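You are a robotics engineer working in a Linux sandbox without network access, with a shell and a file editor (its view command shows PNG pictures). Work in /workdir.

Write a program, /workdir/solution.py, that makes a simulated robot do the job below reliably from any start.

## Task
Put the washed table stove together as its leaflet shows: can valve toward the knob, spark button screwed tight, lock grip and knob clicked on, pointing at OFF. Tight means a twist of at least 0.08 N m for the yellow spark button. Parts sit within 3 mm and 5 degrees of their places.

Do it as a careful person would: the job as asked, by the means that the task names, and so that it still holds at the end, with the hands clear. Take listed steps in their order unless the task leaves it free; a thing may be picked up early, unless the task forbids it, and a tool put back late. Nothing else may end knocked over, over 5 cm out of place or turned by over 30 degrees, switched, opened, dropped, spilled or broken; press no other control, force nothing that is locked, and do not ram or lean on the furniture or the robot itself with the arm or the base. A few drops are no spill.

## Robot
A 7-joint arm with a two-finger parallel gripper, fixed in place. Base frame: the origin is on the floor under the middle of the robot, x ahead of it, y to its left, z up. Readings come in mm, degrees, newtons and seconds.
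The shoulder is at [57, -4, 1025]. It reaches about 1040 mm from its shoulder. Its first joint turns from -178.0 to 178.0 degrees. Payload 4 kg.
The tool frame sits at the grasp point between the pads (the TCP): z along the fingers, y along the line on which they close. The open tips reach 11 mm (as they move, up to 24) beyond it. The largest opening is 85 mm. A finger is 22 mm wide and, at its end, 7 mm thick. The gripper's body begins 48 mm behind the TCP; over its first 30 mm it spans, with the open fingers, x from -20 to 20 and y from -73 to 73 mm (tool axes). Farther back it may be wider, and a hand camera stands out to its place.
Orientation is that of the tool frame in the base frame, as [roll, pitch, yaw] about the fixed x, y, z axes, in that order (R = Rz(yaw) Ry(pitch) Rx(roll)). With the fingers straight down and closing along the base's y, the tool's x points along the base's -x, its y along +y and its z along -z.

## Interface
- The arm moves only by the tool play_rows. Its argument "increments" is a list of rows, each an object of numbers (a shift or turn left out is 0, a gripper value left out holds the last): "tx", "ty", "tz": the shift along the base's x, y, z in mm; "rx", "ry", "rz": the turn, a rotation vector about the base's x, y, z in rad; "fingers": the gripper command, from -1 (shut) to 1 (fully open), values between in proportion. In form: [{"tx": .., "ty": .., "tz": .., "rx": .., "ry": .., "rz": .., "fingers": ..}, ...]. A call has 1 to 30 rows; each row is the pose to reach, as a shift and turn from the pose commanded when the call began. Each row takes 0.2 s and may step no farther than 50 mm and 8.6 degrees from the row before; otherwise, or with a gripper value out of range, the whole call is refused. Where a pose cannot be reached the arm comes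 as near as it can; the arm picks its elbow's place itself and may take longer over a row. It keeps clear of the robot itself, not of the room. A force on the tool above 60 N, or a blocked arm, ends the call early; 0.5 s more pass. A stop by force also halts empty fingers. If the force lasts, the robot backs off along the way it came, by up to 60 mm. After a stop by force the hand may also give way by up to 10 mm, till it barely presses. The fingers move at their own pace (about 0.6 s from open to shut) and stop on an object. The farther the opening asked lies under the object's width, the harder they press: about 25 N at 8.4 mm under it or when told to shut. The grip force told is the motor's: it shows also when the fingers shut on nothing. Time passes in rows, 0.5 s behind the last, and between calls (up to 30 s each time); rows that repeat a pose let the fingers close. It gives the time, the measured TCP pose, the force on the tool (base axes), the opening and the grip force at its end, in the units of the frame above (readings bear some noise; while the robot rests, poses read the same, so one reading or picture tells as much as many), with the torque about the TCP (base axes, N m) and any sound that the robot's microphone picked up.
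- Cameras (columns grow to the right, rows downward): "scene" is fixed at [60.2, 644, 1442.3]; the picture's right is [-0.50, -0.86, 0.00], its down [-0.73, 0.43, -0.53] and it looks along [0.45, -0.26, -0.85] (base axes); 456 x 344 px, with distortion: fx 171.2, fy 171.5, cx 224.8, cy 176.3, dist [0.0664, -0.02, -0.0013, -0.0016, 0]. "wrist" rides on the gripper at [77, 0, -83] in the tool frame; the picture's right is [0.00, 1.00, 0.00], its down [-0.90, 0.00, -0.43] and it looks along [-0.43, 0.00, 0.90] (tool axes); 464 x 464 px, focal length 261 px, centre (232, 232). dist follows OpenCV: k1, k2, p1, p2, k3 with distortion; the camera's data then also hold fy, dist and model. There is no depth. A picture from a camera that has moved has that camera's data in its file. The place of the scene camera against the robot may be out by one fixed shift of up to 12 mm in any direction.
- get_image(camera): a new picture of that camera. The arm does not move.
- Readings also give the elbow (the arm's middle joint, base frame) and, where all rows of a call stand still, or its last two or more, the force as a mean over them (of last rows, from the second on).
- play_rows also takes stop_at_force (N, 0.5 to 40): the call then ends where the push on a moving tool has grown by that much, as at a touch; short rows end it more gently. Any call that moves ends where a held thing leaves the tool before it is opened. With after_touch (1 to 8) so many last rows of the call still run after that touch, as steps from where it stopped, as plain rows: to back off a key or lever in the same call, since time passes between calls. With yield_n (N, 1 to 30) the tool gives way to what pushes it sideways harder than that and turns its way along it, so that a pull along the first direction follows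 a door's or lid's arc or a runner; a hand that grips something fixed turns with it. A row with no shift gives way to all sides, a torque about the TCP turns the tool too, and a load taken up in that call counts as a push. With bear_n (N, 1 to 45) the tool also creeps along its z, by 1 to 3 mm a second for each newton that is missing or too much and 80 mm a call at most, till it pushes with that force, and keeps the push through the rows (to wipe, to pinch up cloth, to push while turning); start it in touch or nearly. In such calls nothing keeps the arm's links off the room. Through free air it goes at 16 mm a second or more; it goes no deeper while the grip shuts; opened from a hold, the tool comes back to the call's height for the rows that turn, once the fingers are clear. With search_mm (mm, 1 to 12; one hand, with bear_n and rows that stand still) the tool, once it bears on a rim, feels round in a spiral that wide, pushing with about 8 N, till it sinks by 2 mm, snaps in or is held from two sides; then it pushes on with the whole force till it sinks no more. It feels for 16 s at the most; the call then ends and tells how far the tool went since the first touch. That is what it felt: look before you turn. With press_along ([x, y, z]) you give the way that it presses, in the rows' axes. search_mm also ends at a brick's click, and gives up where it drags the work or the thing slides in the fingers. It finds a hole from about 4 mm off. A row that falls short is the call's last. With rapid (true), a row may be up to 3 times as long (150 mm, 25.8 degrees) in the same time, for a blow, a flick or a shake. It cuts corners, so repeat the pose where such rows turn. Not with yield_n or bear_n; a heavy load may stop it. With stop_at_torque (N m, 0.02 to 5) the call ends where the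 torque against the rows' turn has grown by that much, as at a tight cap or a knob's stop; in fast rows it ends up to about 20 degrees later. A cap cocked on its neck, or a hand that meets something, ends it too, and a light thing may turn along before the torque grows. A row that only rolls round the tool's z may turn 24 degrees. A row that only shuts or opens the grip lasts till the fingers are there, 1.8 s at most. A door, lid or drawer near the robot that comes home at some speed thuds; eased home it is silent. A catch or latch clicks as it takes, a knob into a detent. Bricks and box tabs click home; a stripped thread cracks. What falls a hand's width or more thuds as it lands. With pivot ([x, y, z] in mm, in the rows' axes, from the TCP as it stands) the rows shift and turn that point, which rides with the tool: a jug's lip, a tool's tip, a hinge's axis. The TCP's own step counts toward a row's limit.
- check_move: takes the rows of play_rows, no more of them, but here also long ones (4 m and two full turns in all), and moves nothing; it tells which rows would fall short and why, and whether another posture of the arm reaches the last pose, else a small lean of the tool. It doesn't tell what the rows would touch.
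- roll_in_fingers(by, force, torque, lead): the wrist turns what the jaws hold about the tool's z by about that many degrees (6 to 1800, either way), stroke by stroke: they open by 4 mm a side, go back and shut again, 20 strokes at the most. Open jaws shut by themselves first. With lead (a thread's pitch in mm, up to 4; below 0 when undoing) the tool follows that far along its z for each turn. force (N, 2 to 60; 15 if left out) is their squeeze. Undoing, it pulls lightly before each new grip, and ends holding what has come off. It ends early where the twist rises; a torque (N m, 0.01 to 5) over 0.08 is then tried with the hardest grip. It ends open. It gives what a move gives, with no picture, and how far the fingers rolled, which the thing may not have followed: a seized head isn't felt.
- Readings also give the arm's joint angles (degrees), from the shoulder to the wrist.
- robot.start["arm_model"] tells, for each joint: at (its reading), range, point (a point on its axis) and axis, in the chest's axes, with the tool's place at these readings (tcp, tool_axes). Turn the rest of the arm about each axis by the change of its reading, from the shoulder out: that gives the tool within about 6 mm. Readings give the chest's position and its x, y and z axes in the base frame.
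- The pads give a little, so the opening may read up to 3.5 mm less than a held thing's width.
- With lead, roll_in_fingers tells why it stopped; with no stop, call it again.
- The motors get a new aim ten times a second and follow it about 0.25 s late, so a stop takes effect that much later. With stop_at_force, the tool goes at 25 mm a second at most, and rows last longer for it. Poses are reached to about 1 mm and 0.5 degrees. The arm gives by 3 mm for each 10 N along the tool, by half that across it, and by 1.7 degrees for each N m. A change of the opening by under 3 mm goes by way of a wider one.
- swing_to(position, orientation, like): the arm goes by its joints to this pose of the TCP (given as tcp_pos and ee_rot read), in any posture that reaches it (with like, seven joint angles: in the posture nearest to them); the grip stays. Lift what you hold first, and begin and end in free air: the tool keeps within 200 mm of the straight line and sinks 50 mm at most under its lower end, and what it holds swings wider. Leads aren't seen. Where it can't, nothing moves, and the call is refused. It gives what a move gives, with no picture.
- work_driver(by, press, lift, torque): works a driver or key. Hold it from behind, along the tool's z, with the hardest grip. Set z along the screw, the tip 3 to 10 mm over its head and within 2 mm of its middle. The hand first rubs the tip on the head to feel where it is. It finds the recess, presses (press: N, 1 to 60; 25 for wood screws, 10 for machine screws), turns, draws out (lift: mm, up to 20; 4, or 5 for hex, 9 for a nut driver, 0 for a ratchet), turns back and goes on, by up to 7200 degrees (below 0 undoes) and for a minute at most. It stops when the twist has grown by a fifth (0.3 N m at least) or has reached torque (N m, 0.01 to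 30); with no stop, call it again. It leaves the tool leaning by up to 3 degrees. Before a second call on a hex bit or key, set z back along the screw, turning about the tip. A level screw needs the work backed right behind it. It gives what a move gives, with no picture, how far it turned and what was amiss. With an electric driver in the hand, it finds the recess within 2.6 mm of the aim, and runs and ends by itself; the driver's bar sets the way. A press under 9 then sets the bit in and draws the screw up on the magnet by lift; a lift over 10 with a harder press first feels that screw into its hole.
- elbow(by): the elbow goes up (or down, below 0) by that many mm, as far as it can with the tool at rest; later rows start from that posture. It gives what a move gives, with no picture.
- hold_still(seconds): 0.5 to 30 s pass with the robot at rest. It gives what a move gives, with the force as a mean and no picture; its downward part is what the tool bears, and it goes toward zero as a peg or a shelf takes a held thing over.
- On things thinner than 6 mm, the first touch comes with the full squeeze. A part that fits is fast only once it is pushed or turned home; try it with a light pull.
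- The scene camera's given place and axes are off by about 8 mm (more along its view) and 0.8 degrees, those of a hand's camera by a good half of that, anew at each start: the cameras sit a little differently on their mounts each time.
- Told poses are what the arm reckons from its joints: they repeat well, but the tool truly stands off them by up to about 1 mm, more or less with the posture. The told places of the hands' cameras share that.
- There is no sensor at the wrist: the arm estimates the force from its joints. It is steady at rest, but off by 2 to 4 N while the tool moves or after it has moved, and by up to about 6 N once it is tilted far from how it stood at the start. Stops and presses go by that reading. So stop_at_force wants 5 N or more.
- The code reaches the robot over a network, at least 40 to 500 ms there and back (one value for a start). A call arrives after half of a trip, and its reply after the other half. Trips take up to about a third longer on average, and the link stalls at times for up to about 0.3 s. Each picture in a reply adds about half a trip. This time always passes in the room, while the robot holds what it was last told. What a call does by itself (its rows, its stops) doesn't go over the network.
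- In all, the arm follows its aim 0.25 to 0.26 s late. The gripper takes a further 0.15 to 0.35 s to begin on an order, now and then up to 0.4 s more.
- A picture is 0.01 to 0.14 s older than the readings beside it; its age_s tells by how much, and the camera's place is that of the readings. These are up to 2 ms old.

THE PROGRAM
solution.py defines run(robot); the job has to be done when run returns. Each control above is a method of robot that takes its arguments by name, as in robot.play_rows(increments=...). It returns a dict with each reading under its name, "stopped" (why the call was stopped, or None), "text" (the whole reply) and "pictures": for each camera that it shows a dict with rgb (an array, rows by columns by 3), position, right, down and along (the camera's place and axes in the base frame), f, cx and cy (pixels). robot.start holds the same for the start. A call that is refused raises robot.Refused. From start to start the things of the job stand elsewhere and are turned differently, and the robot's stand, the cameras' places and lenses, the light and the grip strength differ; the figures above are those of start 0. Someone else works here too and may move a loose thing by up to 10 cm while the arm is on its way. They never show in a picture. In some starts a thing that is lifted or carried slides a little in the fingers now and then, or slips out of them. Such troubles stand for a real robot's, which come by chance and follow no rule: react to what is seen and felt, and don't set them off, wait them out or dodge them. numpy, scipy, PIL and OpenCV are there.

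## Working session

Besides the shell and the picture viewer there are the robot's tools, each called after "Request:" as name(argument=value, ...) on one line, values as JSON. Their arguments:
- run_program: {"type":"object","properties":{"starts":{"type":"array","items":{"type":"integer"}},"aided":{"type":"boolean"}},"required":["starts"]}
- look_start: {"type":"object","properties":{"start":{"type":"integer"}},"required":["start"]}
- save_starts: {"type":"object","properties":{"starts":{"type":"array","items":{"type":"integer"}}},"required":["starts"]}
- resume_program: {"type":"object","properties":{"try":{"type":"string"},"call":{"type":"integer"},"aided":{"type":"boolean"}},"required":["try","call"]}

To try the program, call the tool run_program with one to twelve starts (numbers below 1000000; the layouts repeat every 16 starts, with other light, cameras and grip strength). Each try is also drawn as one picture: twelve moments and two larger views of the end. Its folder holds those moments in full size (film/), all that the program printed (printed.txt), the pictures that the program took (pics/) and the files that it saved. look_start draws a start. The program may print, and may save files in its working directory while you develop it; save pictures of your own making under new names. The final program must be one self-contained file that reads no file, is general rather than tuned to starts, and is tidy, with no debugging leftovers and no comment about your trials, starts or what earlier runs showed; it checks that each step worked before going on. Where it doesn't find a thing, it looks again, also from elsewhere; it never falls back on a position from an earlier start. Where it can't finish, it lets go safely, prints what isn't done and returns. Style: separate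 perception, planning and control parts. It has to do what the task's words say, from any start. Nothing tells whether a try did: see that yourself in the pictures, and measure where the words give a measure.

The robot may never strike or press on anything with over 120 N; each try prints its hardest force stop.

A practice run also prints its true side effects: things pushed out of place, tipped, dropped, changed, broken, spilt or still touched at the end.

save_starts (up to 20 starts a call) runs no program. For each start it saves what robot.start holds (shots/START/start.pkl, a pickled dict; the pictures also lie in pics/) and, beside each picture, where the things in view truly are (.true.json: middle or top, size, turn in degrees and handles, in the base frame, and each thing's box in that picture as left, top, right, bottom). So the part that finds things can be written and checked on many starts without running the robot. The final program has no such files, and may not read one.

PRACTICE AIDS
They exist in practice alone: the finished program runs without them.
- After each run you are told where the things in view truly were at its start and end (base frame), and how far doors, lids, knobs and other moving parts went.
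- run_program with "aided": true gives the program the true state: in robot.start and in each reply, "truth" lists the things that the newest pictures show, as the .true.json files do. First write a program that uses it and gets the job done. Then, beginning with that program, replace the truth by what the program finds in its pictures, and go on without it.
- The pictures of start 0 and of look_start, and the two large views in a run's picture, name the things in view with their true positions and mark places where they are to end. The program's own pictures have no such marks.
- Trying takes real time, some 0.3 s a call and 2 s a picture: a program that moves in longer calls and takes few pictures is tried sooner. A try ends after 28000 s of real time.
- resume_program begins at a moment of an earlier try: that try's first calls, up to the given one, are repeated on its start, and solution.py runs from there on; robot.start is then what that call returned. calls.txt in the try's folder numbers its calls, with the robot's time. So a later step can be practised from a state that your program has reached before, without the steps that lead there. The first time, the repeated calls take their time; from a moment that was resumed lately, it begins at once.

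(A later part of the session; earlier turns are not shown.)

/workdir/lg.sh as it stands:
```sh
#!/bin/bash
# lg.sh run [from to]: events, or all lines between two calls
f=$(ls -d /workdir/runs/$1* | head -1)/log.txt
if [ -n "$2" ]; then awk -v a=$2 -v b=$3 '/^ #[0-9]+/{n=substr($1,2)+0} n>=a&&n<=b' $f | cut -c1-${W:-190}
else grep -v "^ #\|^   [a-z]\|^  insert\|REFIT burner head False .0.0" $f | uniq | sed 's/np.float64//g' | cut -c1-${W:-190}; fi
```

```bash
cd /workdir && ./lg.sh 022_start76 | cut -c1-170 | tail -40; grep -n "PLAN.*spark" runs/022_start76/log.txt
```

```text
MOUNT [ 2.6  0.  -4.2 -0.1 -0.1  0.3] case [402.8 564.6 739.1   0.    0.  -47. ] bias [0.4, -0.31, -0.28] lost []
PLAN #31 drip pan 1s cost 0.8 grip 0.2 w79/85 lean 20>20 tilt 0>0 drop 0  [-283.4, 27.9, 8.9]
PLAN #53 burner head 1s cost 0.0 grip 0.0 w53.5/71.5 lean 5>5 tilt 0>0 drop 0  [-332.5, -181.4, 21.9]
PLAN #78 burner cap 1s cost 0.0 grip 0.0 w51.5/69.5 lean 5>5 tilt 0>0 drop 0  [-76.3, -229.5, 8.0]
PLAN #102 wind ring 6s cost 0.3 grip 0.0 w2.6/22 lean 0>0 tilt 0>0 drop 4  [-210.7, -145.0, 13.0]
PLAN #126 pot support 1s cost 0.2 grip 0.1 w11.5/29.5 lean 15>15 tilt 0>0 drop 0  [-80.2, -163.3, 24.0]
   SITS pot support False [0.44, 1.0] [0.7, 0.4] [0.49, 1.0] [1.0, 1.5] tilt 0.1
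  REVIEW #150
   RECOVER pot support 0.65 34s seats 4 [(0.65, 2), (0.64, 2), (0.64, 2), (0.64, 2), (0.64, 2), (0.64, 2)] at [-99.2, 62.0, 86.8] tilt 2.9
   RECOVER pot support 0.65 13s seats 4 [(0.65, 2), (0.65, 2), (0.65, 2), (0.65, 2), (0.63, 2), (0.24, 164)] at [-99.3, 62.0, 86.7] tilt 2.5
PLAN #170 pot support 1s cost 0.2 grip 0.1 w11.5/29.5 lean 15>15 tilt 0>0 drop 0  [-2.6, -188.1, 24.0]
PLAN #192 pot support 0s cost 0.0 grip 0.0 w11.5/29.5 lean 0>0 tilt 0>0 drop 0  [54.4, -243.1, 24.0]
PLAN #216 pot support 0s cost 0.2 grip 0.1 w11.5/29.5 lean 15>15 tilt 0>0 drop 0  [314.8, -184.3, 24.0]
PLAN #238 can cradle 2s cost 0.7 grip 0.0 w76/85 lean 5>5 tilt 0>0 drop 8  [208.5, 41.4, 13.6]
PLAN #267 gas can 4s cost 0.9 grip 0.0 w65/85 lean 70>20 tilt 0>90 drop 11  [228.5, -136.1, 64.8]
   REFIT stove case 0.4 [0.52, 0.25] [0.2, 0.3, 0.0, 0.0, 0.0, -0.0] tilt 0.0
   REFIT stove case 0.43 [0.55, 0.25] [0.2, 0.4, 0.0, 0.0, 0.0, -0.0] tilt 0.0
  CENTRE #290
PLAN #302 can cover 0s cost 0.8 grip 0.8 w50/68 lean 10>10 tilt 0>0 drop 0  [382.0, 70.2, 22.5]
  INSERT can cover True 14 calls
PLAN #338 battery 0s cost 0.0 grip 0.0 w14/32 lean 0>0 tilt 0>0 drop 0  [362.0, -107.2, 24.8]
PLAN #360 spark button 1s cost 1.4 grip 0.0 w27.6/45.6 lean 0>0 tilt 0>0 drop 0  [436.3, -87.4, 13.5]
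  INSERT spark button False 14 calls
  INSERT spark button True 38 calls
   SITS spark button False [0.72, 1.0] [0.9, 0.1] [0.84, 1.0] [2.9, 2.2] tilt 0.0
PLAN #448 lock grip 1s cost 0.0 grip 0.0 w19.6/37.6 lean 5>5 tilt 0>0 drop 0  [295.8, -55.7, 12.3]
PLAN #472 gas knob 0s cost 0.0 grip 0.0 w34/52 lean 5>5 tilt 0>0 drop 0  [176.4, -235.5, 9.2]
  REVIEW #497
   SITS pot support False [0.46, 1.0] [0.4, 0.6] [0.58, 1.0] [2.8, 0.8] tilt 0.1
   RECOVER pot support 0.59 34s seats 1 [(0.59, 0), (0.59, 0), (0.59, 0), (0.58, 0), (0.58, 0), (0.58, 0)] at [-5.8, 60.0, 88.4] tilt 0.9
   RECOVER pot support 0.58 59s seats 1 [(0.58, 0), (0.58, 0), (0.58, 0), (0.58, 0), (0.57, 0), (0.57, 0)] at [-5.8, 60.1, 88.1] tilt 0.9
end: cpu 215 wall 1600 rss 334
558:PLAN #360 spark button 1s cost 1.4 grip 0.0 w27.6/45.6 lean 0>0 tilt 0>0 drop 0  [436.3, -87.4, 13.5]
```

```bash
cd /workdir && W=170 ./lg.sh 022_start76 372 447 | grep -v " pic$" | cut -c1-175
```

```text
   held n=109 0.80/0.80 [0.0, -0.0, -0.0] 0.0deg over seat [0.1, 0.5, 68.1] tilt 0.2
   refit stove case 0.59 [0.59, 1.0] [0.3, -0.1, 0.0, 0.0, 0.0, 0.1] tilt 0.0
   refit stove case 0.58 [0.58, 1.0] [0.3, -0.1, 0.0, 0.0, 0.0, 0.1] tilt 0.0
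 #373 play_3 t=645 z=875.6 F=[-1.5 -0.6  0.7] w=27.5/42.8 q3=-7 q7=103  
   held n=109 0.82/0.82 [0.0, -0.0, 0.0] 0.0deg over seat [-0.4, -0.1, 36.0] tilt 0.1
   refit stove case 0.62 [0.62, 1.0] [0.1, -0.2, 0.0, 0.0, 0.0, 0.1] tilt 0.0
   refit stove case 0.56 [0.56, 1.0] [-0.3, -0.2, 0.0, 0.0, 0.0, 0.1] tilt 0.0
 #375 play_2 t=646 z=866.9 F=[-0.8 -1.   1.1] w=27.5/42.7 q3=-7 q7=103  
 #376 play_20 t=650 z=849.7 F=[-0.5 -1.6  1. ] w=27.5/43.2 q3=-7 q7=103 stopped in row 17: the force on the tool changed by as much as was ask 
   held n=109 0.84/0.83 [-0.0, -0.0, -0.0] 0.0deg over seat [0.6, -0.1, 9.7] tilt 0.4
 #378 play_6 t=653 z=866.4 F=[-0.5  0.   1.1] w=27.5/43.1 q3=-8 q7=103  
 #379 play_20 t=656 z=849.6 F=[-0.6 -0.1  2. ] w=27.5/42.4 q3=-8 q7=102 stopped in row 16: the force on the tool changed by as much as was ask 
   held n=109 0.83/0.83 [0.0, -0.0, 0.0] 0.0deg over seat [1.4, 0.3, 9.7] tilt 0.1
 #381 play_6 t=659 z=866.8 F=[ 1.1 -1.1  0.1] w=27.5/43.2 q3=-8 q7=103  
 #382 play_20 t=663 z=849.4 F=[-1.1 -0.9  2.4] w=27.5/43.4 q3=-8 q7=102 stopped in row 16: the force on the tool changed by as much as was ask 
   held n=109 0.83/0.83 [0.0, -0.0, -0.0] 0.0deg over seat [-1.4, 0.5, 9.7] tilt 0.1
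 #384 play_6 t=665 z=866.9 F=[-0.2  0.   0.8] w=27.5/43.0 q3=-9 q7=102  
 #385 play_20 t=669 z=849.3 F=[-1.5 -0.5  3.2] w=27.5/43.1 q3=-9 q7=102 stopped in row 16: the force on the tool changed by as much as was ask 
   held n=109 0.84/0.84 [0.0, -0.0, 0.0] 0.0deg over seat [0.4, 1.0, 9.6] tilt 0.1
 #387 play_6 t=671 z=866.5 F=[-0.4 -0.3  0.9] w=27.5/42.9 q3=-9 q7=102  
 #388 play_20 t=675 z=849.5 F=[-1.2 -0.8  0.5] w=27.5/42.8 q3=-9 q7=102 stopped in row 17: the force on the tool changed by as much as was ask 
   held n=109 0.83/0.83 [-0.0, -0.0, -0.0] 0.0deg over seat [-1.3, -0.1, 9.6] tilt 0.1
  INSERT spark button False 14 calls
 #390 play_4 t=677 z=864.7 F=[-1.1 -0.8 -1.3] w=27.5/42.2 q3=-9 q7=102  
 #391 play_3 t=678 z=907.5 F=[-1.   0.9  0.7] w=27.5/42.5 q3=-10 q7=102  
 #392 play_2 t=679 z=908.8 F=[-0.1  0.1  0.6] w=27.5/42.8 q3=-10 q7=102  
   held n=109 0.79/0.79 [-0.0, -0.0, -0.0] 0.0deg over seat [-0.2, -0.6, 68.9] tilt 0.3
   refit stove case 0.61 [0.61, 1.0] [0.5, 0.1, 0.0, 0.0, 0.0, 0.0] tilt 0.0
   refit stove case 0.61 [0.61, 1.0] [0.4, 0.1, 0.0, 0.0, 0.0, 0.0] tilt 0.0
 #394 play_3 t=681 z=874.7 F=[-1.8  0.5  0.1] w=27.5/43.0 q3=-10 q7=102  
   held n=109 0.82/0.81 [0.0, -0.0, -0.0] 0.0deg over seat [0.4, 0.3, 35.2] tilt 0.3
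   refit stove case 0.6 [0.6, 1.0] [0.2, 0.2, 0.0, 0.0, 0.0, 0.0] tilt 0.0
   refit stove case 0.51 [0.51, 1.0] [-0.7, 0.1, 0.0, 0.0, 0.0, 0.0] tilt 0.0
 #396 play_2 t=683 z=866.1 F=[-0.3 -0.1  1. ] w=27.5/42.7 q3=-10 q7=101  
 #397 play_19 t=687 z=849.5 F=[-0.4  0.9  2. ] w=27.5/42.8 q3=-10 q7=101 stopped in row 16: the force on the tool changed by as much as was ask 
   held n=109 0.83/0.83 [0.0, -0.0, 0.0] 0.0deg over seat [0.0, 0.0, 9.6] tilt 0.2
 #399 play_6 t=689 z=867.2 F=[-0.3 -0.3  1.1] w=27.5/42.6 q3=-11 q7=101  
 #400 play_20 t=693 z=849.7 F=[-0.5  0.2  1.9] w=27.5/42.5 q3=-11 q7=101 stopped in row 17: the force on the tool changed by as much as was ask 
   held n=109 0.81/0.81 [-0.0, -0.0, -0.0] 0.0deg over seat [1.9, -0.3, 9.8] tilt 0.5
 #402 play_6 t=695 z=866.2 F=[0.  0.8 0. ] w=27.5/43.0 q3=-11 q7=101  
 #403 play_19 t=699 z=849.6 F=[-0.8 -1.1  2.2] w=27.5/42.5 q3=-11 q7=100 stopped in row 15: the force on the tool changed by as much as was ask 
   held n=109 0.82/0.82 [0.0, -0.0, 0.0] 0.0deg over seat [-0.8, 0.1, 9.7] tilt 0.3
 #405 play_6 t=701 z=866.5 F=[-0.4 -0.1 -0.4] w=27.5/43.0 q3=-12 q7=101  
 #406 play_20 t=705 z=849.6 F=[ 1.1 -0.5  1.3] w=27.5/42.7 q3=-12 q7=100 stopped in row 17: the force on the tool changed by as much as was ask 
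   held n=109 0.83/0.83 [0.0, -0.0, 0.0] 0.0deg over seat [0.5, 1.5, 9.5] tilt 0.2
 #408 play_6 t=707 z=866.7 F=[-0.3  0.5  1.1] w=27.5/42.3 q3=-12 q7=100  
 #409 play_20 t=711 z=849.5 F=[0.4 1.  2.1] w=27.5/42.5 q3=-12 q7=100 stopped in row 16: the force on the tool changed by as much as was ask 
   held n=109 0.82/0.82 [0.0, -0.0, -0.0] 0.0deg over seat [-0.5, -1.0, 9.6] tilt 0.2
 #411 play_6 t=714 z=866.8 F=[-0.2  0.7  0.6] w=27.5/42.6 q3=-13 q7=101  
 #412 play_20 t=718 z=849.6 F=[-0.1 -0.4  2.2] w=27.5/43.3 q3=-12 q7=100 stopped in row 16: the force on the tool changed by as much as was ask 
   held n=109 0.82/0.82 [-0.0, -0.0, -0.0] 0.0deg over seat [2.2, -0.8, 9.7] tilt 0.2
 #414 play_7 t=720 z=866.0 F=[0.1 0.  0.9] w=27.5/42.9 q3=-13 q7=100  
 #415 play_19 t=724 z=849.5 F=[-0.3  0.1  1.5] w=27.5/42.7 q3=-13 q7=100 stopped in row 17: the force on the tool changed by as much as was ask 
   held n=109 0.85/0.85 [0.0, -0.0, -0.0] 0.0deg over seat [-2.1, 0.7, 9.5] tilt 0.1
 #417 play_6 t=726 z=866.4 F=[-0.2  0.4  0.5] w=27.5/42.7 q3=-13 q7=100  
 #418 play_20 t=730 z=849.7 F=[-0.7 -0.7  2.5] w=27.5/42.9 q3=-13 q7=99 stopped in row 16: the force on the tool changed by as much as was ask 
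   held n=109 0.83/0.83 [-0.0, -0.0, -0.0] 0.0deg over seat [1.0, -1.2, 9.7] tilt 0.4
 #420 play_6 t=732 z=866.7 F=[0.  0.  0.5] w=27.5/42.8 q3=-14 q7=100  
 #421 play_20 t=736 z=849.6 F=[-0.3 -0.9  2.7] w=27.5/41.9 q3=-14 q7=99 stopped in row 16: the force on the tool changed by as much as was ask 
   held n=109 0.84/0.84 [0.0, -0.0, 0.0] 0.0deg over seat [-1.2, 1.9, 9.8] tilt 0.2
 #423 play_6 t=739 z=866.8 F=[0.3 0.3 1.2] w=27.5/43.0 q3=-14 q7=99  
 #424 play_20 t=743 z=849.5 F=[-0.2 -0.5  3.1] w=27.5/42.8 q3=-14 q7=99 stopped in row 16: the force on the tool changed by as much as was ask 
   held n=109 0.83/0.83 [-0.0, -0.0, -0.0] 0.0deg over seat [1.0, 0.7, 9.5] tilt 0.2
 #426 play_6 t=745 z=867.3 F=[0.2 0.3 1.6] w=27.5/42.7 q3=-14 q7=99  
 #427 play_20 t=749 z=849.3 F=[-1.3 -0.1  1.9] w=27.5/42.9 q3=-14 q7=98 stopped in row 16: the force on the tool changed by as much as was ask 
   held n=109 0.81/0.82 [0.0, -0.0, 0.0] 0.0deg over seat [-1.6, -1.1, 9.5] tilt 0.1
 #429 play_6 t=751 z=866.2 F=[-2.  -1.3  0.1] w=27.5/42.8 q3=-15 q7=99  
 #430 play_19 t=755 z=849.7 F=[-1.4  0.3  2.3] w=27.5/43.1 q3=-14 q7=98 stopped in row 16: the force on the tool changed by as much as was ask 
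   held n=109 0.84/0.84 [-0.0, -0.0, -0.0] 0.0deg over seat [0.4, 2.4, 9.8] tilt 0.7
 #432 play_6 t=757 z=866.8 F=[ 0.2 -0.2  0.8] w=27.5/43.1 q3=-15 q7=99  
 #433 play_20 t=762 z=845.5 F=[0.7 1.2 2.1] w=27.5/43.0 q3=-15 q7=98 stopped in row 19: the force on the tool changed by as much as was ask 
   held n=109 0.83/0.82 [-0.0, -0.0, -0.0] 0.0deg over seat [0.4, -1.6, 6.0] tilt 0.2
  INSERT spark button True 38 calls
 #435 play_3 t=764 z=846.0 F=[-0.3  0.3  1. ] w=32.3/0.0 q3=-15 q7=98  
 #436 play_3 t=765 z=846.0 F=[-0.2  0.4  1.2] w=36.5/0.1 q3=-15 q7=98  
 #437 play_2 t=766 z=844.3 F=[0.3 0.2 1.4] w=36.5/0.0 q3=-15 q7=99  
 #438 roll_ t=818 z=839.9 F=[-0.7 -0.3  0.7] w=41.6/0.1 q3=30 q7=-134  {'fingers rolled': '800.0', 'strokes': '5'}
 #439 play_3 t=820 z=839.9 F=[-0.7 -0.2  0.7] w=36.5/0.1 q3=30 q7=-134  
 #440 play_2 t=821 z=843.1 F=[-0.9 -0.8  0.9] w=36.5/0.0 q3=30 q7=-135  
 #441 roll_ t=860 z=841.7 F=[-1.   0.2  0.2] w=41.3/0.0 q3=-5 q7=-24 the twist at the wrist rose to the torque asked for {'fingers rolled': '259.0', 'strokes': '4'}
 #442 play_3 t=861 z=841.7 F=[-1.1  0.3  0.1] w=36.5/0.0 q3=-5 q7=-24  
 #443 play_2 t=862 z=841.2 F=[-0.7  0.3  0.6] w=36.5/0.1 q3=-4 q7=-25  
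 #444 roll_ t=875 z=841.4 F=[-0.6  0.3  0.6] w=41.6/0.1 q3=-4 q7=-28 the twist at the wrist rose to the torque asked for {'fingers rolled': '1.0', 'strokes': '2'}
 #445 play_4 t=876 z=856.9 F=[-0.5  0.6  0.5] w=41.6/0.1 q3=-4 q7=-28  
 #446 play_3 t=877 z=888.4 F=[ 0.4  1.2 -0.4] w=41.6/0.0 q3=-4 q7=-27  
 #447 play_3 t=879 z=888.1 F=[ 0.2  1.3 -0.6] w=85.1/0.1 q3=-4 q7=-27  
```

```bash
cd /workdir && for r in runs/022_* runs/021_* runs/020_*; do echo -n "$r: "; awk '/PLAN.*spark button/{f=1} f&&/held|SLID/{l=$0} f&&/(insert|INSERT) spark button/{print l; print $0; f=0}' $r/log.txt | sed 's/.*over seat//' | tr '\n' ' ' | cut -c1-150; echo; done
```

```text
runs/022_start72:  [-0.2, 0.2, 5.8] tilt 0.2   insert spark button True 2 calls 

runs/022_start73:  [0.1, 0.1, 5.6] tilt 0.4   insert spark button True 2 calls 

runs/022_start74:  [-0.7, -0.6, 5.7] tilt 0.1   INSERT spark button True 11 calls 

runs/022_start75:  [-0.2, 0.1, 6.1] tilt 0.2   insert spark button True 2 calls 

runs/022_start76:  [-1.3, -0.1, 9.6] tilt 0.1   INSERT spark button False 14 calls 

runs/022_start77:  [-0.1, -0.3, 5.6] tilt 0.3   insert spark button True 2 calls 

runs/022_start78:  [0.2, -0.4, 5.7] tilt 0.5   INSERT spark button True 5 calls 

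runs/022_start79:  [0.1, -0.0, 5.4] tilt 0.3   insert spark button True 2 calls 

runs/022_start80:  [-0.5, -0.1, 5.5] tilt 0.1   insert spark button True 2 calls 

runs/022_start81:  [-0.1, -0.1, 5.6] tilt 0.1   insert spark button True 2 calls 

runs/021_start60: 
runs/021_start61: 
runs/021_start62:  [0.1, -0.2, 5.9] err [0.1, -0.4, -0.8] tilt 0.4/0   insert spark button True 2 calls 

runs/021_start63:  [0.1, 0.3, 5.5] err [0.6, -0.1, -0.3] tilt 0.2/0   insert spark button True 2 calls 

runs/021_start64: 
runs/021_start65:  [-1.2, -0.3, 9.2] err [0.8, -0.8, -1.0] tilt 0.4/0   INSERT spark button False 14 calls 

runs/021_start66:  [-0.0, -0.0, 3.6] err [-0.6, 0.7, 0.2] tilt 90.0/90   insert spark button True 2 calls  [0.3, -0.0, -0.0] err [-1.4, 1.5, -0.7] tilt 0.1/0   insert s

runs/021_start67:  [-0.2, -0.7, 5.3] err [0.9, -0.6, -0.6] tilt 0.1/0   insert spark button True 2 calls 

runs/021_start68:  [-1.1, -0.6, 9.4] err [0.0, -0.7, 0.2] tilt 0.4/0   INSERT spark button False 14 calls 

runs/021_start69:  [-0.5, 0.2, 4.6] err [-1.3, 0.6, -1.1] tilt 0.3/0   insert spark button True 2 calls 

runs/021_start70: 
runs/021_start71:  [-0.1, 0.3, 5.8] err [0.1, 0.4, -0.8] tilt 0.4/0   INSERT spark button True 5 calls 

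runs/020_start48:  [-0.0, -0.5, 5.7] err [0.3, 0.4, -0.5] tilt 0.0/0   INSERT spark button True 5 calls 

runs/020_start49:  [-1.0, -0.3, 9.2] err [0.5, -0.0, -0.6] tilt 0.1/0   INSERT spark button False 14 calls  [-0.7, -0.2, 5.5] err [-0.3, -0.6, -0.3] tilt 0.3/0   INSERT

runs/020_start50:  [0.2, -0.4, 5.8] err [-0.5, -0.2, -0.3] tilt 0.1/0   INSERT spark button True 5 calls 

runs/020_start51:  [0.3, -0.4, 5.3] err [0.3, -0.2, -1.3] tilt 0.2/0   INSERT spark button True 5 calls 

runs/020_start52:  [-0.1, 0.3, 5.5] err [-0.1, 0.8, -1.4] tilt 0.0/0   insert spark button True 2 calls 

runs/020_start53:  [0.7, -0.5, 6.9] err [-0.6, 1.0, -0.3] tilt 0.1/0   INSERT spark button True 5 calls 

runs/020_start54:  [0.4, 0.2, 5.7] err [1.3, 0.2, -0.1] tilt 0.1/0   INSERT spark button True 14 calls 

runs/020_start55:  [0.1, -0.2, 5.6] err [-0.0, -0.3, -0.5] tilt 0.2/0   insert spark button True 2 calls 

runs/020_start56:  [-0.3, 0.1, 5.4] err [0.1, -0.5, -0.9] tilt 0.2/0   insert spark button True 2 calls 

runs/020_start57:  [0.3, 0.6, 8.3] err [1.0, -0.5, -0.9] tilt 0.3/2   insert spark button True 2 calls 

runs/020_start58:  [0.0, -0.0, 6.0] err [-0.3, 0.3, 1.1] tilt 0.2/0   insert spark button True 2 calls 

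runs/020_start59:  [-0.3, -0.4, 5.6] err [-0.5, -1.2, -1.1] tilt 0.2/0   insert spark button True 2 calls 
```

```bash
cd /workdir && for r in runs/022_* runs/021_* runs/020_*; do echo -n "$r: "; grep -i "sits drip pan\|insert drip" $r/log.txt | tr '\n' ' ' | cut -c1-230; echo; done
```

```text
runs/022_start72:   insert drip pan True 2 calls    sits drip pan True [0.77, 1.0] [1.0, 0.3] [0.77, 1.0] [1.0, 0.4] tilt 0.0 

runs/022_start73:   insert drip pan True 2 calls    sits drip pan True [0.84, 1.0] [0.2, 0.2] [0.86, 1.0] [0.4, 0.2] tilt 0.0 

runs/022_start74:   insert drip pan True 2 calls    sits drip pan True [0.79, 1.0] [0.9, 0.4] [0.8, 1.0] [1.0, 0.6] tilt 0.0 

runs/022_start75:   insert drip pan True 2 calls    sits drip pan True [0.84, 1.0] [0.5, 0.1] [0.84, 1.0] [0.5, 0.2] tilt 0.0 

runs/022_start76:   insert drip pan True 2 calls    sits drip pan True [0.88, 1.0] [0.7, 0.2] [0.89, 1.0] [0.8, 0.4] tilt 0.0 

runs/022_start77:   insert drip pan True 2 calls    sits drip pan True [0.71, 1.0] [1.0, 0.3] [0.67, 1.0] [1.1, 0.2] tilt 0.0 

runs/022_start78:   insert drip pan True 2 calls    sits drip pan True [0.92, 1.0] [1.0, 0.2] [0.92, 1.0] [1.0, 0.3] tilt 0.0 

runs/022_start79:   insert drip pan True 2 calls    sits drip pan True [0.91, 1.0] [1.1, 0.1] [0.91, 1.0] [1.1, 0.3] tilt 0.0 

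runs/022_start80:   insert drip pan True 2 calls    sits drip pan True [0.9, 1.0] [0.1, 0.2] [0.9, 1.0] [0.1, 0.2] tilt 0.0 

runs/022_start81:   insert drip pan True 2 calls    sits drip pan True [0.86, 1.0] [0.7, 0.3] [0.85, 1.0] [0.8, 0.4] tilt 0.0 

runs/021_start60:   insert drip pan True 2 calls    sits drip pan True [0.86, 1.0] [1.3, 0.1] [0.84, 1.0] [1.4, 0.2] err [1.3, 0.8, -1.0] tilt 0.0/0 

runs/021_start61:   INSERT drip pan False 14 calls 

runs/021_start62:   insert drip pan True 2 calls    sits drip pan True [0.93, 1.0] [0.7, 0.3] [0.93, 1.0] [0.7, 0.4] err [-0.7, -0.2, -0.8] tilt 0.0/0 

runs/021_start63:   insert drip pan True 2 calls    sits drip pan True [0.87, 1.0] [0.3, 0.2] [0.87, 1.0] [0.5, 0.4] err [0.2, -0.0, 0.1] tilt 0.0/0 

runs/021_start64:   insert drip pan True 2 calls    sits drip pan True [0.92, 1.0] [0.7, 0.2] [0.93, 1.0] [0.7, 0.3] err [-1.2, -0.2, -0.2] tilt 0.0/0 

runs/021_start65:   insert drip pan True 2 calls    sits drip pan True [0.85, 1.0] [0.5, 0.1] [0.85, 1.0] [0.6, 0.2] err [0.2, -1.0, -0.3] tilt 0.0/0 

runs/021_start66:   insert drip pan True 2 calls    sits drip pan True [0.86, 1.0] [0.5, 0.2] [0.86, 1.0] [0.8, 0.4] err [-1.4, 0.9, -0.3] tilt 0.0/0 

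runs/021_start67:   insert drip pan True 2 calls    sits drip pan True [0.78, 1.0] [0.4, 0.3] [0.78, 1.0] [0.4, 0.4] err [2.0, -1.1, 0.0] tilt 0.0/0 

runs/021_start68:   insert drip pan True 2 calls    sits drip pan True [0.87, 1.0] [0.7, 0.5] [0.87, 1.0] [0.7, 0.5] err [0.1, -0.0, -0.3] tilt 0.0/0 

runs/021_start69:   insert drip pan True 2 calls    sits drip pan True [0.78, 1.0] [0.6, 0.2] [0.78, 1.0] [0.8, 0.2] err [-1.0, -0.2, 0.2] tilt 0.0/0 

runs/021_start70:   insert drip pan True 2 calls    sits drip pan True [0.72, 1.0] [0.3, 0.1] [0.75, 1.0] [0.8, 0.5] err [0.0, -0.2, -0.1] tilt 0.0/0 

runs/021_start71:   insert drip pan True 2 calls    sits drip pan True [0.89, 1.0] [0.9, 0.1] [0.89, 1.0] [1.0, 0.2] err [-0.2, -1.0, -0.7] tilt 0.0/0 

runs/020_start48:   insert drip pan True 2 calls    sits drip pan True [0.86, 1.0] [0.6, 0.3] [0.85, 1.0] [0.7, 0.5] err [-0.3, -0.2, -0.3] tilt 0.0/0 

runs/020_start49:   insert drip pan True 2 calls    sits drip pan True [0.71, 1.0] [1.0, 0.1] [0.73, 1.0] [1.0, 0.2] err [0.2, -0.0, 0.1] tilt 0.0/0 

runs/020_start50:   insert drip pan True 2 calls    sits drip pan True [0.67, 1.0] [0.9, 0.2] [0.65, 1.0] [0.9, 0.3] err [0.9, 0.4, -0.2] tilt 0.0/0 

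runs/020_start51:   insert drip pan True 2 calls    sits drip pan True [0.91, 1.0] [1.2, 0.2] [0.91, 1.0] [1.4, 0.4] err [0.5, -2.0, -0.6] tilt 0.0/0 

runs/020_start52:   insert drip pan True 2 calls    sits drip pan True [0.7, 1.0] [1.3, 0.5] [0.7, 1.0] [1.3, 0.5] err [-0.0, 0.7, -1.0] tilt 0.0/0 

runs/020_start53:   insert drip pan True 2 calls    sits drip pan True [0.9, 1.0] [0.3, 0.2] [0.9, 1.0] [0.4, 0.3] err [-1.6, 0.8, -1.3] tilt 0.0/0 

runs/020_start54:   insert drip pan True 2 calls    sits drip pan True [0.77, 1.0] [0.4, 0.1] [0.8, 1.0] [0.5, 0.2] err [1.7, 0.3, 0.1] tilt 0.0/0 

runs/020_start55:   insert drip pan True 2 calls    sits drip pan True [0.87, 1.0] [0.7, 0.3] [0.87, 1.0] [0.7, 0.7] err [0.1, -1.1, -0.3] tilt 0.0/0    sits drip pan True [0.83, 1.0] [0.9, 0.2] [0.83, 1.0] [0.9, 0.2] err [0.6, -1.2, -0.3] tilt 0.0

runs/020_start56:   insert drip pan True 2 calls    sits drip pan True [0.83, 1.0] [0.7, 0.3] [0.83, 1.0] [0.7, 0.4] err [1.1, -1.8, -0.4] tilt 0.0/0    sits drip pan True [0.9, 1.0] [0.9, 0.2] [0.9, 1.0] [0.9, 0.2] err [1.0, -1.9, -0.4] tilt 0.0/0

runs/020_start57:   insert drip pan True 2 calls    sits drip pan True [0.8, 1.0] [0.6, 0.3] [0.81, 1.0] [0.6, 0.4] err [0.3, 0.9, -0.2] tilt 0.0/0 

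runs/020_start58:   insert drip pan True 2 calls    sits drip pan True [0.79, 1.0] [0.8, 0.1] [0.84, 1.0] [1.1, 0.7] err [-0.9, 0.8, 1.0] tilt 0.0/0 

runs/020_start59:   insert drip pan True 2 calls    sits drip pan True [0.8, 1.0] [0.9, 0.3] [0.8, 1.0] [1.0, 0.5] err [0.5, -1.0, -0.8] tilt 0.0/0 
```

```bash
cd /workdir && sed -n 1,330p src/d_find.py
```

```text
class Chart:
    """What several pictures agree on in level layers over a rectangle of the table: edges and colours."""
    CELL, LAYER = 3.0, 3.0

    def __init__(self, views, frame, half_x, half_y):
        self.views, self.layers = views, {}
        self.size = np.array([int(2 * half_x / self.CELL), int(2 * half_y / self.CELL)])
        self.corner = frame @ shift(-half_x, -half_y)

    def warp(self, view, image, level, fineness, border=cv2.BORDER_CONSTANT):
        """The image of a view, laid on a layer with so many samples along a cell."""
        seen, step = inverse(view.camera) @ self.corner @ shift(z=level * self.LAYER), self.CELL / fineness
        seen = seen @ shift((step - self.CELL) / 2, (step - self.CELL) / 2)
        lens = np.array([[view.focal, 0, view.centre[0]], [0, view.focal, view.centre[1]], [0, 0, 1]])
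        return cv2.warpPerspective(image, lens @ (seen[:3, [0, 1, 3]] * [step, step, 1]), tuple(self.size * fineness),
                                   flags=cv2.INTER_LINEAR | cv2.WARP_INVERSE_MAP, borderMode=border)

    def weights(self, level):
        """How much each view counts in each cell: the more, the finer it shows the cell."""
        if ("weights", level) not in self.layers:
            columns, rows = np.meshgrid(*(np.arange(count, dtype=np.float32) * self.CELL for count in self.size))
            weights = []
            for view in self.views:
                seen = (inverse(view.camera) @ self.corner @ shift(z=level * self.LAYER)).astype(np.float32)
                x, y, z = inverse(seen)[:3, 3].astype(np.float32)
                ahead = seen[2, 0] * columns + seen[2, 1] * rows + seen[2, 3] > 30
                steepness = z * z / ((columns - x) ** 2 + (rows - y) ** 2 + z * z)
                weights.append(self.warp(view, view.open_area(), level, 1) * ahead * steepness ** 1.5)
            total = sum(weights) + 0.15
            self.layers["weights", level] = [weight / total for weight in weights]
        return self.layers["weights", level]

    def edges(self, level):
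        """The strength of edges times the cosine and the sine of twice the angle of their normals."""
        if ("edges", level) not in self.layers:
            total = np.zeros((2, *self.size[::-1]), np.float32)
            for view, weight in zip(self.views, self.weights(level // 4 * 4 + 2)):
                rows, columns = np.flatnonzero(weight.any(axis=1)), np.flatnonzero(weight.any(axis=0))
                if not len(rows):
                    continue
                rows, columns = slice(rows[0], rows[-1] + 1), slice(columns[0], columns[-1] + 1)
                image = self.warp(view, view.colour, level, 2, cv2.BORDER_REPLICATE)
                image = image[2 * rows.start:2 * rows.stop, 2 * columns.start:2 * columns.stop]
                dx, dy = (cv2.Sobel(image, -1, 1 - k, k, scale=1 / 8) for k in (0, 1))
                xx, yy, xy = (cv2.transform(a * b, np.full((1, 3), 1 / 3)) for a, b in ((dx, dx), (dy, dy), (dx, dy)))
                strength = xx + yy + 5.0 ** 2
                for layer, part in zip(total, (xx - yy, 2 * xy)):
                    small = cv2.resize(part / strength, weight[rows, columns].shape[::-1], interpolation=cv2.INTER_AREA)
                    layer[rows, columns] += small * weight[rows, columns]
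            self.layers["edges", level] = total
        return self.layers["edges", level]

    def tint(self, name, level):
        if (name, level) not in self.layers:
            self.layers[name, level] = sum(self.warp(view, view.tint(name), level, 1) * weight
                                           for view, weight in zip(self.views, self.weights(level // 4 * 4 + 2)))
        return self.layers[name, level]

    def gather(self, terms):
        """For each cell the sum of weight times layer at so far from the cell, over (layer, offset, weight)."""
        total = np.zeros(self.size[::-1], np.float32)
        width, height = self.size
        for layer, (x, y), weight in terms:
            x, y = int(round(x / self.CELL)), int(round(y / self.CELL))
            if abs(x) < width and abs(y) < height:
                part = total[max(-y, 0):height - max(y, 0), max(-x, 0):width - max(x, 0)]
                shifted = layer[max(y, 0):height + min(y, 0), max(x, 0):width + min(x, 0)]
                cv2.scaleAdd(shifted, float(weight), part, part)
        return total

    @staticmethod
    def template(kind, rest):
        """Edge points of a resting thing, their directions and how well they show from above."""
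        eyes = carry(inverse(rest), np.r_[circle(170, 350, 6), [[0, 0, 350]]])
        points, tangents = kind.shape.edges_from(eyes[-1])
        shown = np.mean([~kind.shape.hides(eye, points) for eye in eyes], axis=0)
        points, tangents = carry(rest, points), tangents @ rest[:3, :3].T
        chosen = some(np.flatnonzero((shown > 0.3) & (np.abs(tangents[:, 2]) < 0.85)), 150)
        directions = np.arctan2(tangents[chosen, 1], tangents[chosen, 0])
        alike = np.cos(directions[:, None] - directions) ** 8 @ shown[chosen]
        weights = shown[chosen] / alike
        return points[chosen], directions, weights / weights.sum()

    def search(self, kind, rest, count):
        """The likeliest places of a kind of thing in this rest, as (score, pose)."""
        points, directions, weights = self.template(kind, rest)
        marks = carry(rest, kind.marks[:12])
        period = kind.period if tilt_of(rest) < 1 else 360
        steps = max(1, int(np.radians(period) * np.linalg.norm(points[:, :2], axis=1).max() / 4))
        best, best_yaw = np.zeros((2, *self.size[::-1]), np.float32)
        for yaw in np.arange(steps) * period / steps:
            terms = []
            for point, direction, weight in zip(carry(turn(z=yaw), points), directions + np.radians(yaw), weights):
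                cosine, sine = self.edges(int(round(point[2] / self.LAYER)))
                terms += [(cosine, point[:2], -weight * np.cos(2 * direction)),
                          (sine, point[:2], -weight * np.sin(2 * direction))]
            colour = self.gather((self.tint(kind.tint, int(z / self.LAYER) // 2 * 2 + 1), (x, y), 1 / len(marks))
                                 for x, y, z in carry(turn(z=yaw), marks))
            score = self.gather(terms) * np.minimum(colour / kind.cover, 1)
            best_yaw[score > best], best = yaw, np.maximum(best, score)
        rows, columns = np.nonzero((best == ndimage.maximum_filter(best, 5)) & (best > 0.02))
        order = np.argsort(-best[rows, columns])[:count]
        return [(best[y, x], self.corner @ flat(x * self.CELL, y * self.CELL, 0, best_yaw[y, x]) @ rest)
                for y, x in zip(rows[order], columns[order])]


class Volume:
    """What pictures show of new edges and of a kind's colour, in each cell of a box that stands on the table."""
    BINS = 8

    def __init__(self, kind, views, known, foot, span, height):
        self.kind, self.views, self.cell = kind, views, np.clip(kind.radius / 12, 2.5, 6.0)
        self.margin = int(kind.radius / self.cell) + 2
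        self.counts = (np.array([height, 2 * span, 2 * span]) / self.cell).astype(int) + 2 * self.margin
        self.corner, self.middle = foot - [span, span, 0] - self.margin * self.cell, foot + [0, 0, height / 2]
        self.strides = np.array([1, self.counts[2], self.counts[2] * self.counts[1]])
        cells = np.moveaxis(np.indices(self.counts, np.float32)[::-1], 0, -1).reshape(-1, self.counts[2], 3)
        self.edges, colour = [], 0
        for view in views:
            pixels = view.project(cells * self.cell + self.corner).astype(np.float32)
            slack = int(round(0.9 * self.cell * view.focal / np.linalg.norm(view.camera[:3, 3] - self.middle)))
            self.edges.append([cv2.remap(image, pixels, None, cv2.INTER_NEAREST).ravel()
                               for image in self.new_edges(view, known, slack)])
            colour += cv2.remap(view.tint(kind.tint) * view.open_area(), pixels, None, cv2.INTER_NEAREST).ravel()
        self.colour = np.uint8(2 * colour + 0.5)

    def bins(self, directions):
        return np.rint(np.arctan2(directions[..., 1], directions[..., 0]) / np.pi * self.BINS).astype(int) % self.BINS

    def new_edges(self, view, known, slack):
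        """For each direction, from 0 to 4, how clear an edge that no known thing accounts for is near each pixel."""
        smooth = cv2.GaussianBlur(np.sqrt(view.colour + 10), (0, 0), 0.8)
        dx, dy = (cv2.Sobel(smooth, -1, 1 - k, k, scale=1 / 8) for k in (0, 1))
        xx, yy, xy = (cv2.blur((a * b).mean(axis=2), (3, 3)) for a, b in ((dx, dx), (dy, dy), (dx, dy)))
        old = np.zeros((self.BINS, *xx.shape), np.uint8)
        for shape, pose in known:
            trace = Trace(view, view.camera, shape, pose, [other for other in known if other[1] is not pose], 1)
            lengths = 0.6 * shape.spacing / np.linalg.norm(trace.pixel_steps[:, :1], axis=2)
            along = trace.normals[:, ::-1] * [1, -1] * lengths
            for pixel, step, k in zip(trace.pixels, along, self.bins(along)):
                cv2.line(old[k], *(np.rint(pixel + side * step).astype(int).tolist() for side in (-1, 1)), 1, 3)
        round_ = cv2.getStructuringElement(cv2.MORPH_ELLIPSE, (2 * slack + 1,) * 2)
        for k in range(self.BINS):
            angle = 2 * np.pi * k / self.BINS
            agreement = ((yy - xx) * np.cos(angle) - 2 * xy * np.sin(angle)) / (xx + yy + 0.12 ** 2)
            fresh = view.open_area() * (1 - 0.7 * (old[k] | old[k - 1] | old[(k + 1) % self.BINS]))
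            yield np.uint8(4 * cv2.dilate(np.float32(ramp(agreement, 0.25, 0.85) * fresh), round_) + 0.5)

    def terms(self, pose):
        """Pairs of a volume and of the point of a thing at this pose that should find something in it."""
        shape, terms = self.kind.shape, [(self.colour, mark) for mark in carry(pose, self.kind.marks[:8])]
        for view, edges in zip(self.views, self.edges):
            eye = carry(inverse(pose), view.camera[:3, 3])
            points, tangents = (some(array, 110) for array in shape.edges_from(eye))
            shown = ~shape.hides(eye, points)
            points, ends = (carry(pose, some(array[shown], 40)) for array in (points, points + tangents))
            bins = self.bins(view.project(ends) - view.project(points))
            terms += [(edges[k], point) for k, point in zip(bins, points)]
        return terms

    def search(self, attitude):
        """The likeliest place of the thing in this orientation, as (score, pose)."""
        pose = shift(*self.middle) @ attitude @ shift(*-self.kind.middle)
        lowest = self.margin + int((self.middle[2] - carry(pose, self.kind.corners)[:, 2].min()) / self.cell)
        levels = max(self.counts[0] - self.margin - lowest - 1, 1)
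        total, terms = np.zeros(levels * self.strides[2], np.uint16), self.terms(pose)
        cells = np.rint((np.array([point for _, point in terms]) - self.middle) / self.cell).astype(int)
        starts = (cells + (self.margin, self.margin, lowest)) @ self.strides
        parts = [volume[start:start + len(total)] for (volume, _), start in zip(terms, starts)]
        for k in range(0, len(parts), 30):
            total += functools.reduce(operator.iadd, parts[k + 1:k + 30], parts[k].copy())
        total = total.reshape(levels, *self.counts[1:])[:, :-2 * self.margin, :-2 * self.margin]
        z, y, x = np.unravel_index(total.argmax(), total.shape)
        place = self.corner + self.cell * np.array([x + self.margin, y + self.margin, z + lowest])
        return total[z, y, x] / (4 * len(terms)), shift(*(place - self.middle)) @ pose


TABLE_GUESS = 740.0
DENIED, FAINT, SHOWN, CLEAR = 0.32, 0.42, 0.45, 0.65
SNUG, ASKEW = (0.5, 0.5, 0.15, 0.3, 0.3, 1), (2, 2, 2, 3, 3, 3)


class Likeness(namedtuple("Likeness", "edges colour")):
    @property
    def strict(self):
        return self.edges * self.colour

    @property
    def mild(self):
        """The measure for a thing that is expected there: a near lamp or a shadow may take its colour."""
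        return self.edges * (0.7 + 0.3 * self.colour)


def likeness(kind, pose, views, hiders, counts):
    """From 0 to 1, how well the edges in the views bear out a thing at this pose, and how well its colour does."""
    marks, colours = carry(pose, kind.marks), []
    for view in views:
        pixels = view.project(marks)
        shown = view.inside(pixels) & (sample(view.open_area(), pixels[None])[0] > 0.9)
        for shape, place in hiders:
            shown &= ~shape.hides(carry(inverse(place), view.camera[:3, 3]), carry(inverse(place), marks))
        colours.extend(sample(view.tint(kind.tint), pixels[None])[0][shown])
    edges = counts[:, 1].sum() / (counts[:, 0].sum() + 10)
    return Likeness(edges, min(1.0, (np.sum(colours) / kind.cover + 1) / (len(colours) + 1)))


def settle(kind, pose, views, hiders, reach, spread=(4, 4, 0, 0, 0, 6)):
    """Fits a thing near this pose, its middle shifted and turned by about spread; returns its pose and its likeness."""
    spread, middle = np.array(spread, float), shift(*carry(pose, kind.middle))
    if not kind.period and tilt_of(pose) < 10:
        spread[5] = 0

    def moved(numbers):
        return middle @ twist(numbers) @ inverse(middle) @ pose

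    numbers, counts = fit_edges([(view, kind.shape, hiders + view.load) for view in views],
                                lambda numbers: [(view.camera, moved(numbers)) for view in views], spread, reach)
    return moved(numbers), likeness(kind, moved(numbers), views, hiders, counts)


def pointed(pose, views):
    """The pose of the knob, turned so that its x lies along the white pointer."""
    spokes = np.stack([circle(radius, 18.5, 120) for radius in (6, 8, 10, 12, 14)])
    light = sum(sample(view.colour.min(axis=2), view.project(carry(pose, spokes))).mean(axis=0) for view in views)
    ridge = light - np.maximum(np.roll(light, 9), np.roll(light, -9))
    return pose @ turn(z=3.0 * ndimage.uniform_filter1d(ridge, 5, mode="wrap").argmax())


def misturned(kind, pose, views):
    return kind is KNOB and tilt_of(pose) < 50 and angle_between(pose, pointed(pose, views)) > 20


def best_views(views, point, count):
    """The views that show this point largest."""
    showing = []
    for view in views:
        pixel = view.project(point)
        if view.inside(pixel, 8) and view.open_area()[int(pixel[1]), int(pixel[0])]:
            showing.append((np.linalg.norm(view.camera[:3, 3] - point), len(showing), view))
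    return [view for _, _, view in sorted(showing)[:count]]


def reddest_place(view):
    """The place on the table over which the view shows the most red within the size of the stove, or None."""
    chart = Chart([view], shift(z=TABLE_GUESS + DECK), 1100, 1100)
    red = cv2.blur(chart.tint("red", 0), (60, 60))
    row, column = np.unravel_index(red.argmax(), red.shape)
    return carry(chart.corner, [column * chart.CELL, row * chart.CELL, -DECK]) if red.max() > 0.12 else None


def find_case(view, near):
    """The pose of the stove's case in one view, on a table of only roughly known height, or None."""
    chart = Chart([view], shift(*near), 270, 270)
    found = [pair for level in range(-30, 31, 15) for pair in chart.search(CASE, shift(z=level), 1)]
    for _, rough in sorted(found, key=lambda pair: -pair[0])[:3]:
        fits = [settle(CASE, rough @ flat(0, 0, z, yaw), [view], [], 6, (6, 6, 10, 0.6, 0.6, 2))
                for z in (-7, 0, 7) for yaw in (-1, 0, 1)]
        pose, like = max(fits, key=lambda fit: fit[1].strict)
        if like.strict > 0.55:
            return pose
    return None


def calibrate(views, case):
    """The camera's true place against its told one and the pose of the case, or None if the views disagree."""
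    spread = [15, 15, 15, 0, 0, 2, 4, 4, 8, 0.6, 0.6, 0.6] + [0.3] * 3 * len(views)
    numbers, case = np.zeros(len(spread)), flat(*case[:3, 3], yaw_of(case))
    for count in range(1, len(views) + 1):
        def place(numbers):
            mount, pose = twist(numbers[6:12]), case @ twist(numbers[:6])
            return [(shift(*numbers[12 + 3 * k:15 + 3 * k]) @ view.told @ mount, pose)
                    for k, view in enumerate(views[:count])]

        sights = [(view, CASE.shape, []) for view in views[:count]]
        for reach in (18, 4):
            numbers, counts = fit_edges(sights, place, spread, reach, numbers)
    if (counts[:, 1] < FAINT * counts[:, 0]).any():
        return None
    return twist(numbers[6:12]), case @ twist(numbers[:6])


def reconcile(views):
    """The told place of the camera on the tool, and the fixed shift by which the tool's readings stand off it."""
    terms = np.concatenate([np.c_[view.tool[:3, :3], np.eye(3)] for view in views] + [0.5 * np.eye(6)[3:]])
    ways = np.concatenate([view.told[:3, 3] - view.tool[:3, 3] for view in views] + [np.zeros(3)])
    numbers = np.linalg.lstsq(terms, ways, rcond=None)[0]
    camera, turns = shift(*numbers[:3]), [view.tool[:3, :3].T @ view.told[:3, :3] for view in views]
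    camera[:3, :3] = Rotation.from_matrix(turns).mean().as_matrix()
    return camera, shift(*numbers[3:])


class Thing:
    """A thing on the table. home is where it was first seen, and seat the place that it is fitted into."""

    def __init__(self, kind, pose, lost=False):
        self.kind, self.pose, self.lost = kind, pose, lost
        self.home, self.seat, self.doubted = None if lost else pose, None, False

    @property
    def middle(self):
        return carry(self.pose, self.kind.middle)


def apart(shape, points, pose, things):
    """How far a shape, with these points on it, keeps from the things."""
    least, placed = 50.0, carry(pose, points)
    for thing in things:
        near = placed[np.linalg.norm(placed - thing.middle, axis=1) < thing.kind.radius + least]
        if len(near):
            least = min(least, thing.kind.shape.distance(carry(inverse(thing.pose), near)).min(),
                        shape.distance(carry(inverse(pose) @ thing.pose, thing.kind.shape.points)).min())
    return least


class Load:
    """A thing in the hand: its pose in the tool frame, followed from the picture taken as it was gripped."""
    CREEP, SLIDE = (0.1, 0.03, 0.1, 0.05, 0.2, 0.05, 0.4), (0.6, 0.3, 4, 0.5, 4, 0.5, 0.4)

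    def __init__(self, thing, touch, view):
        self.thing, self.touch = thing, touch
        self.held = self.gripped = inverse(view.tool) @ thing.pose
        self.imprint = Trace(view, view.camera, thing.kind.shape, thing.pose, [], 3.5).imprint()
        self.half_width = np.abs(carry(self.held, thing.kind.corners)[:, 1]).max()

    def fit(self, held, view, hiders, reach, spread, slide=0, swing=0):
        """Fits a slide (z is down) and a swing about the pads; returns how well the view bears it out, and the pose.

        The last number widens the thing: a bright background eats into its outline, which would pass for distance.
```

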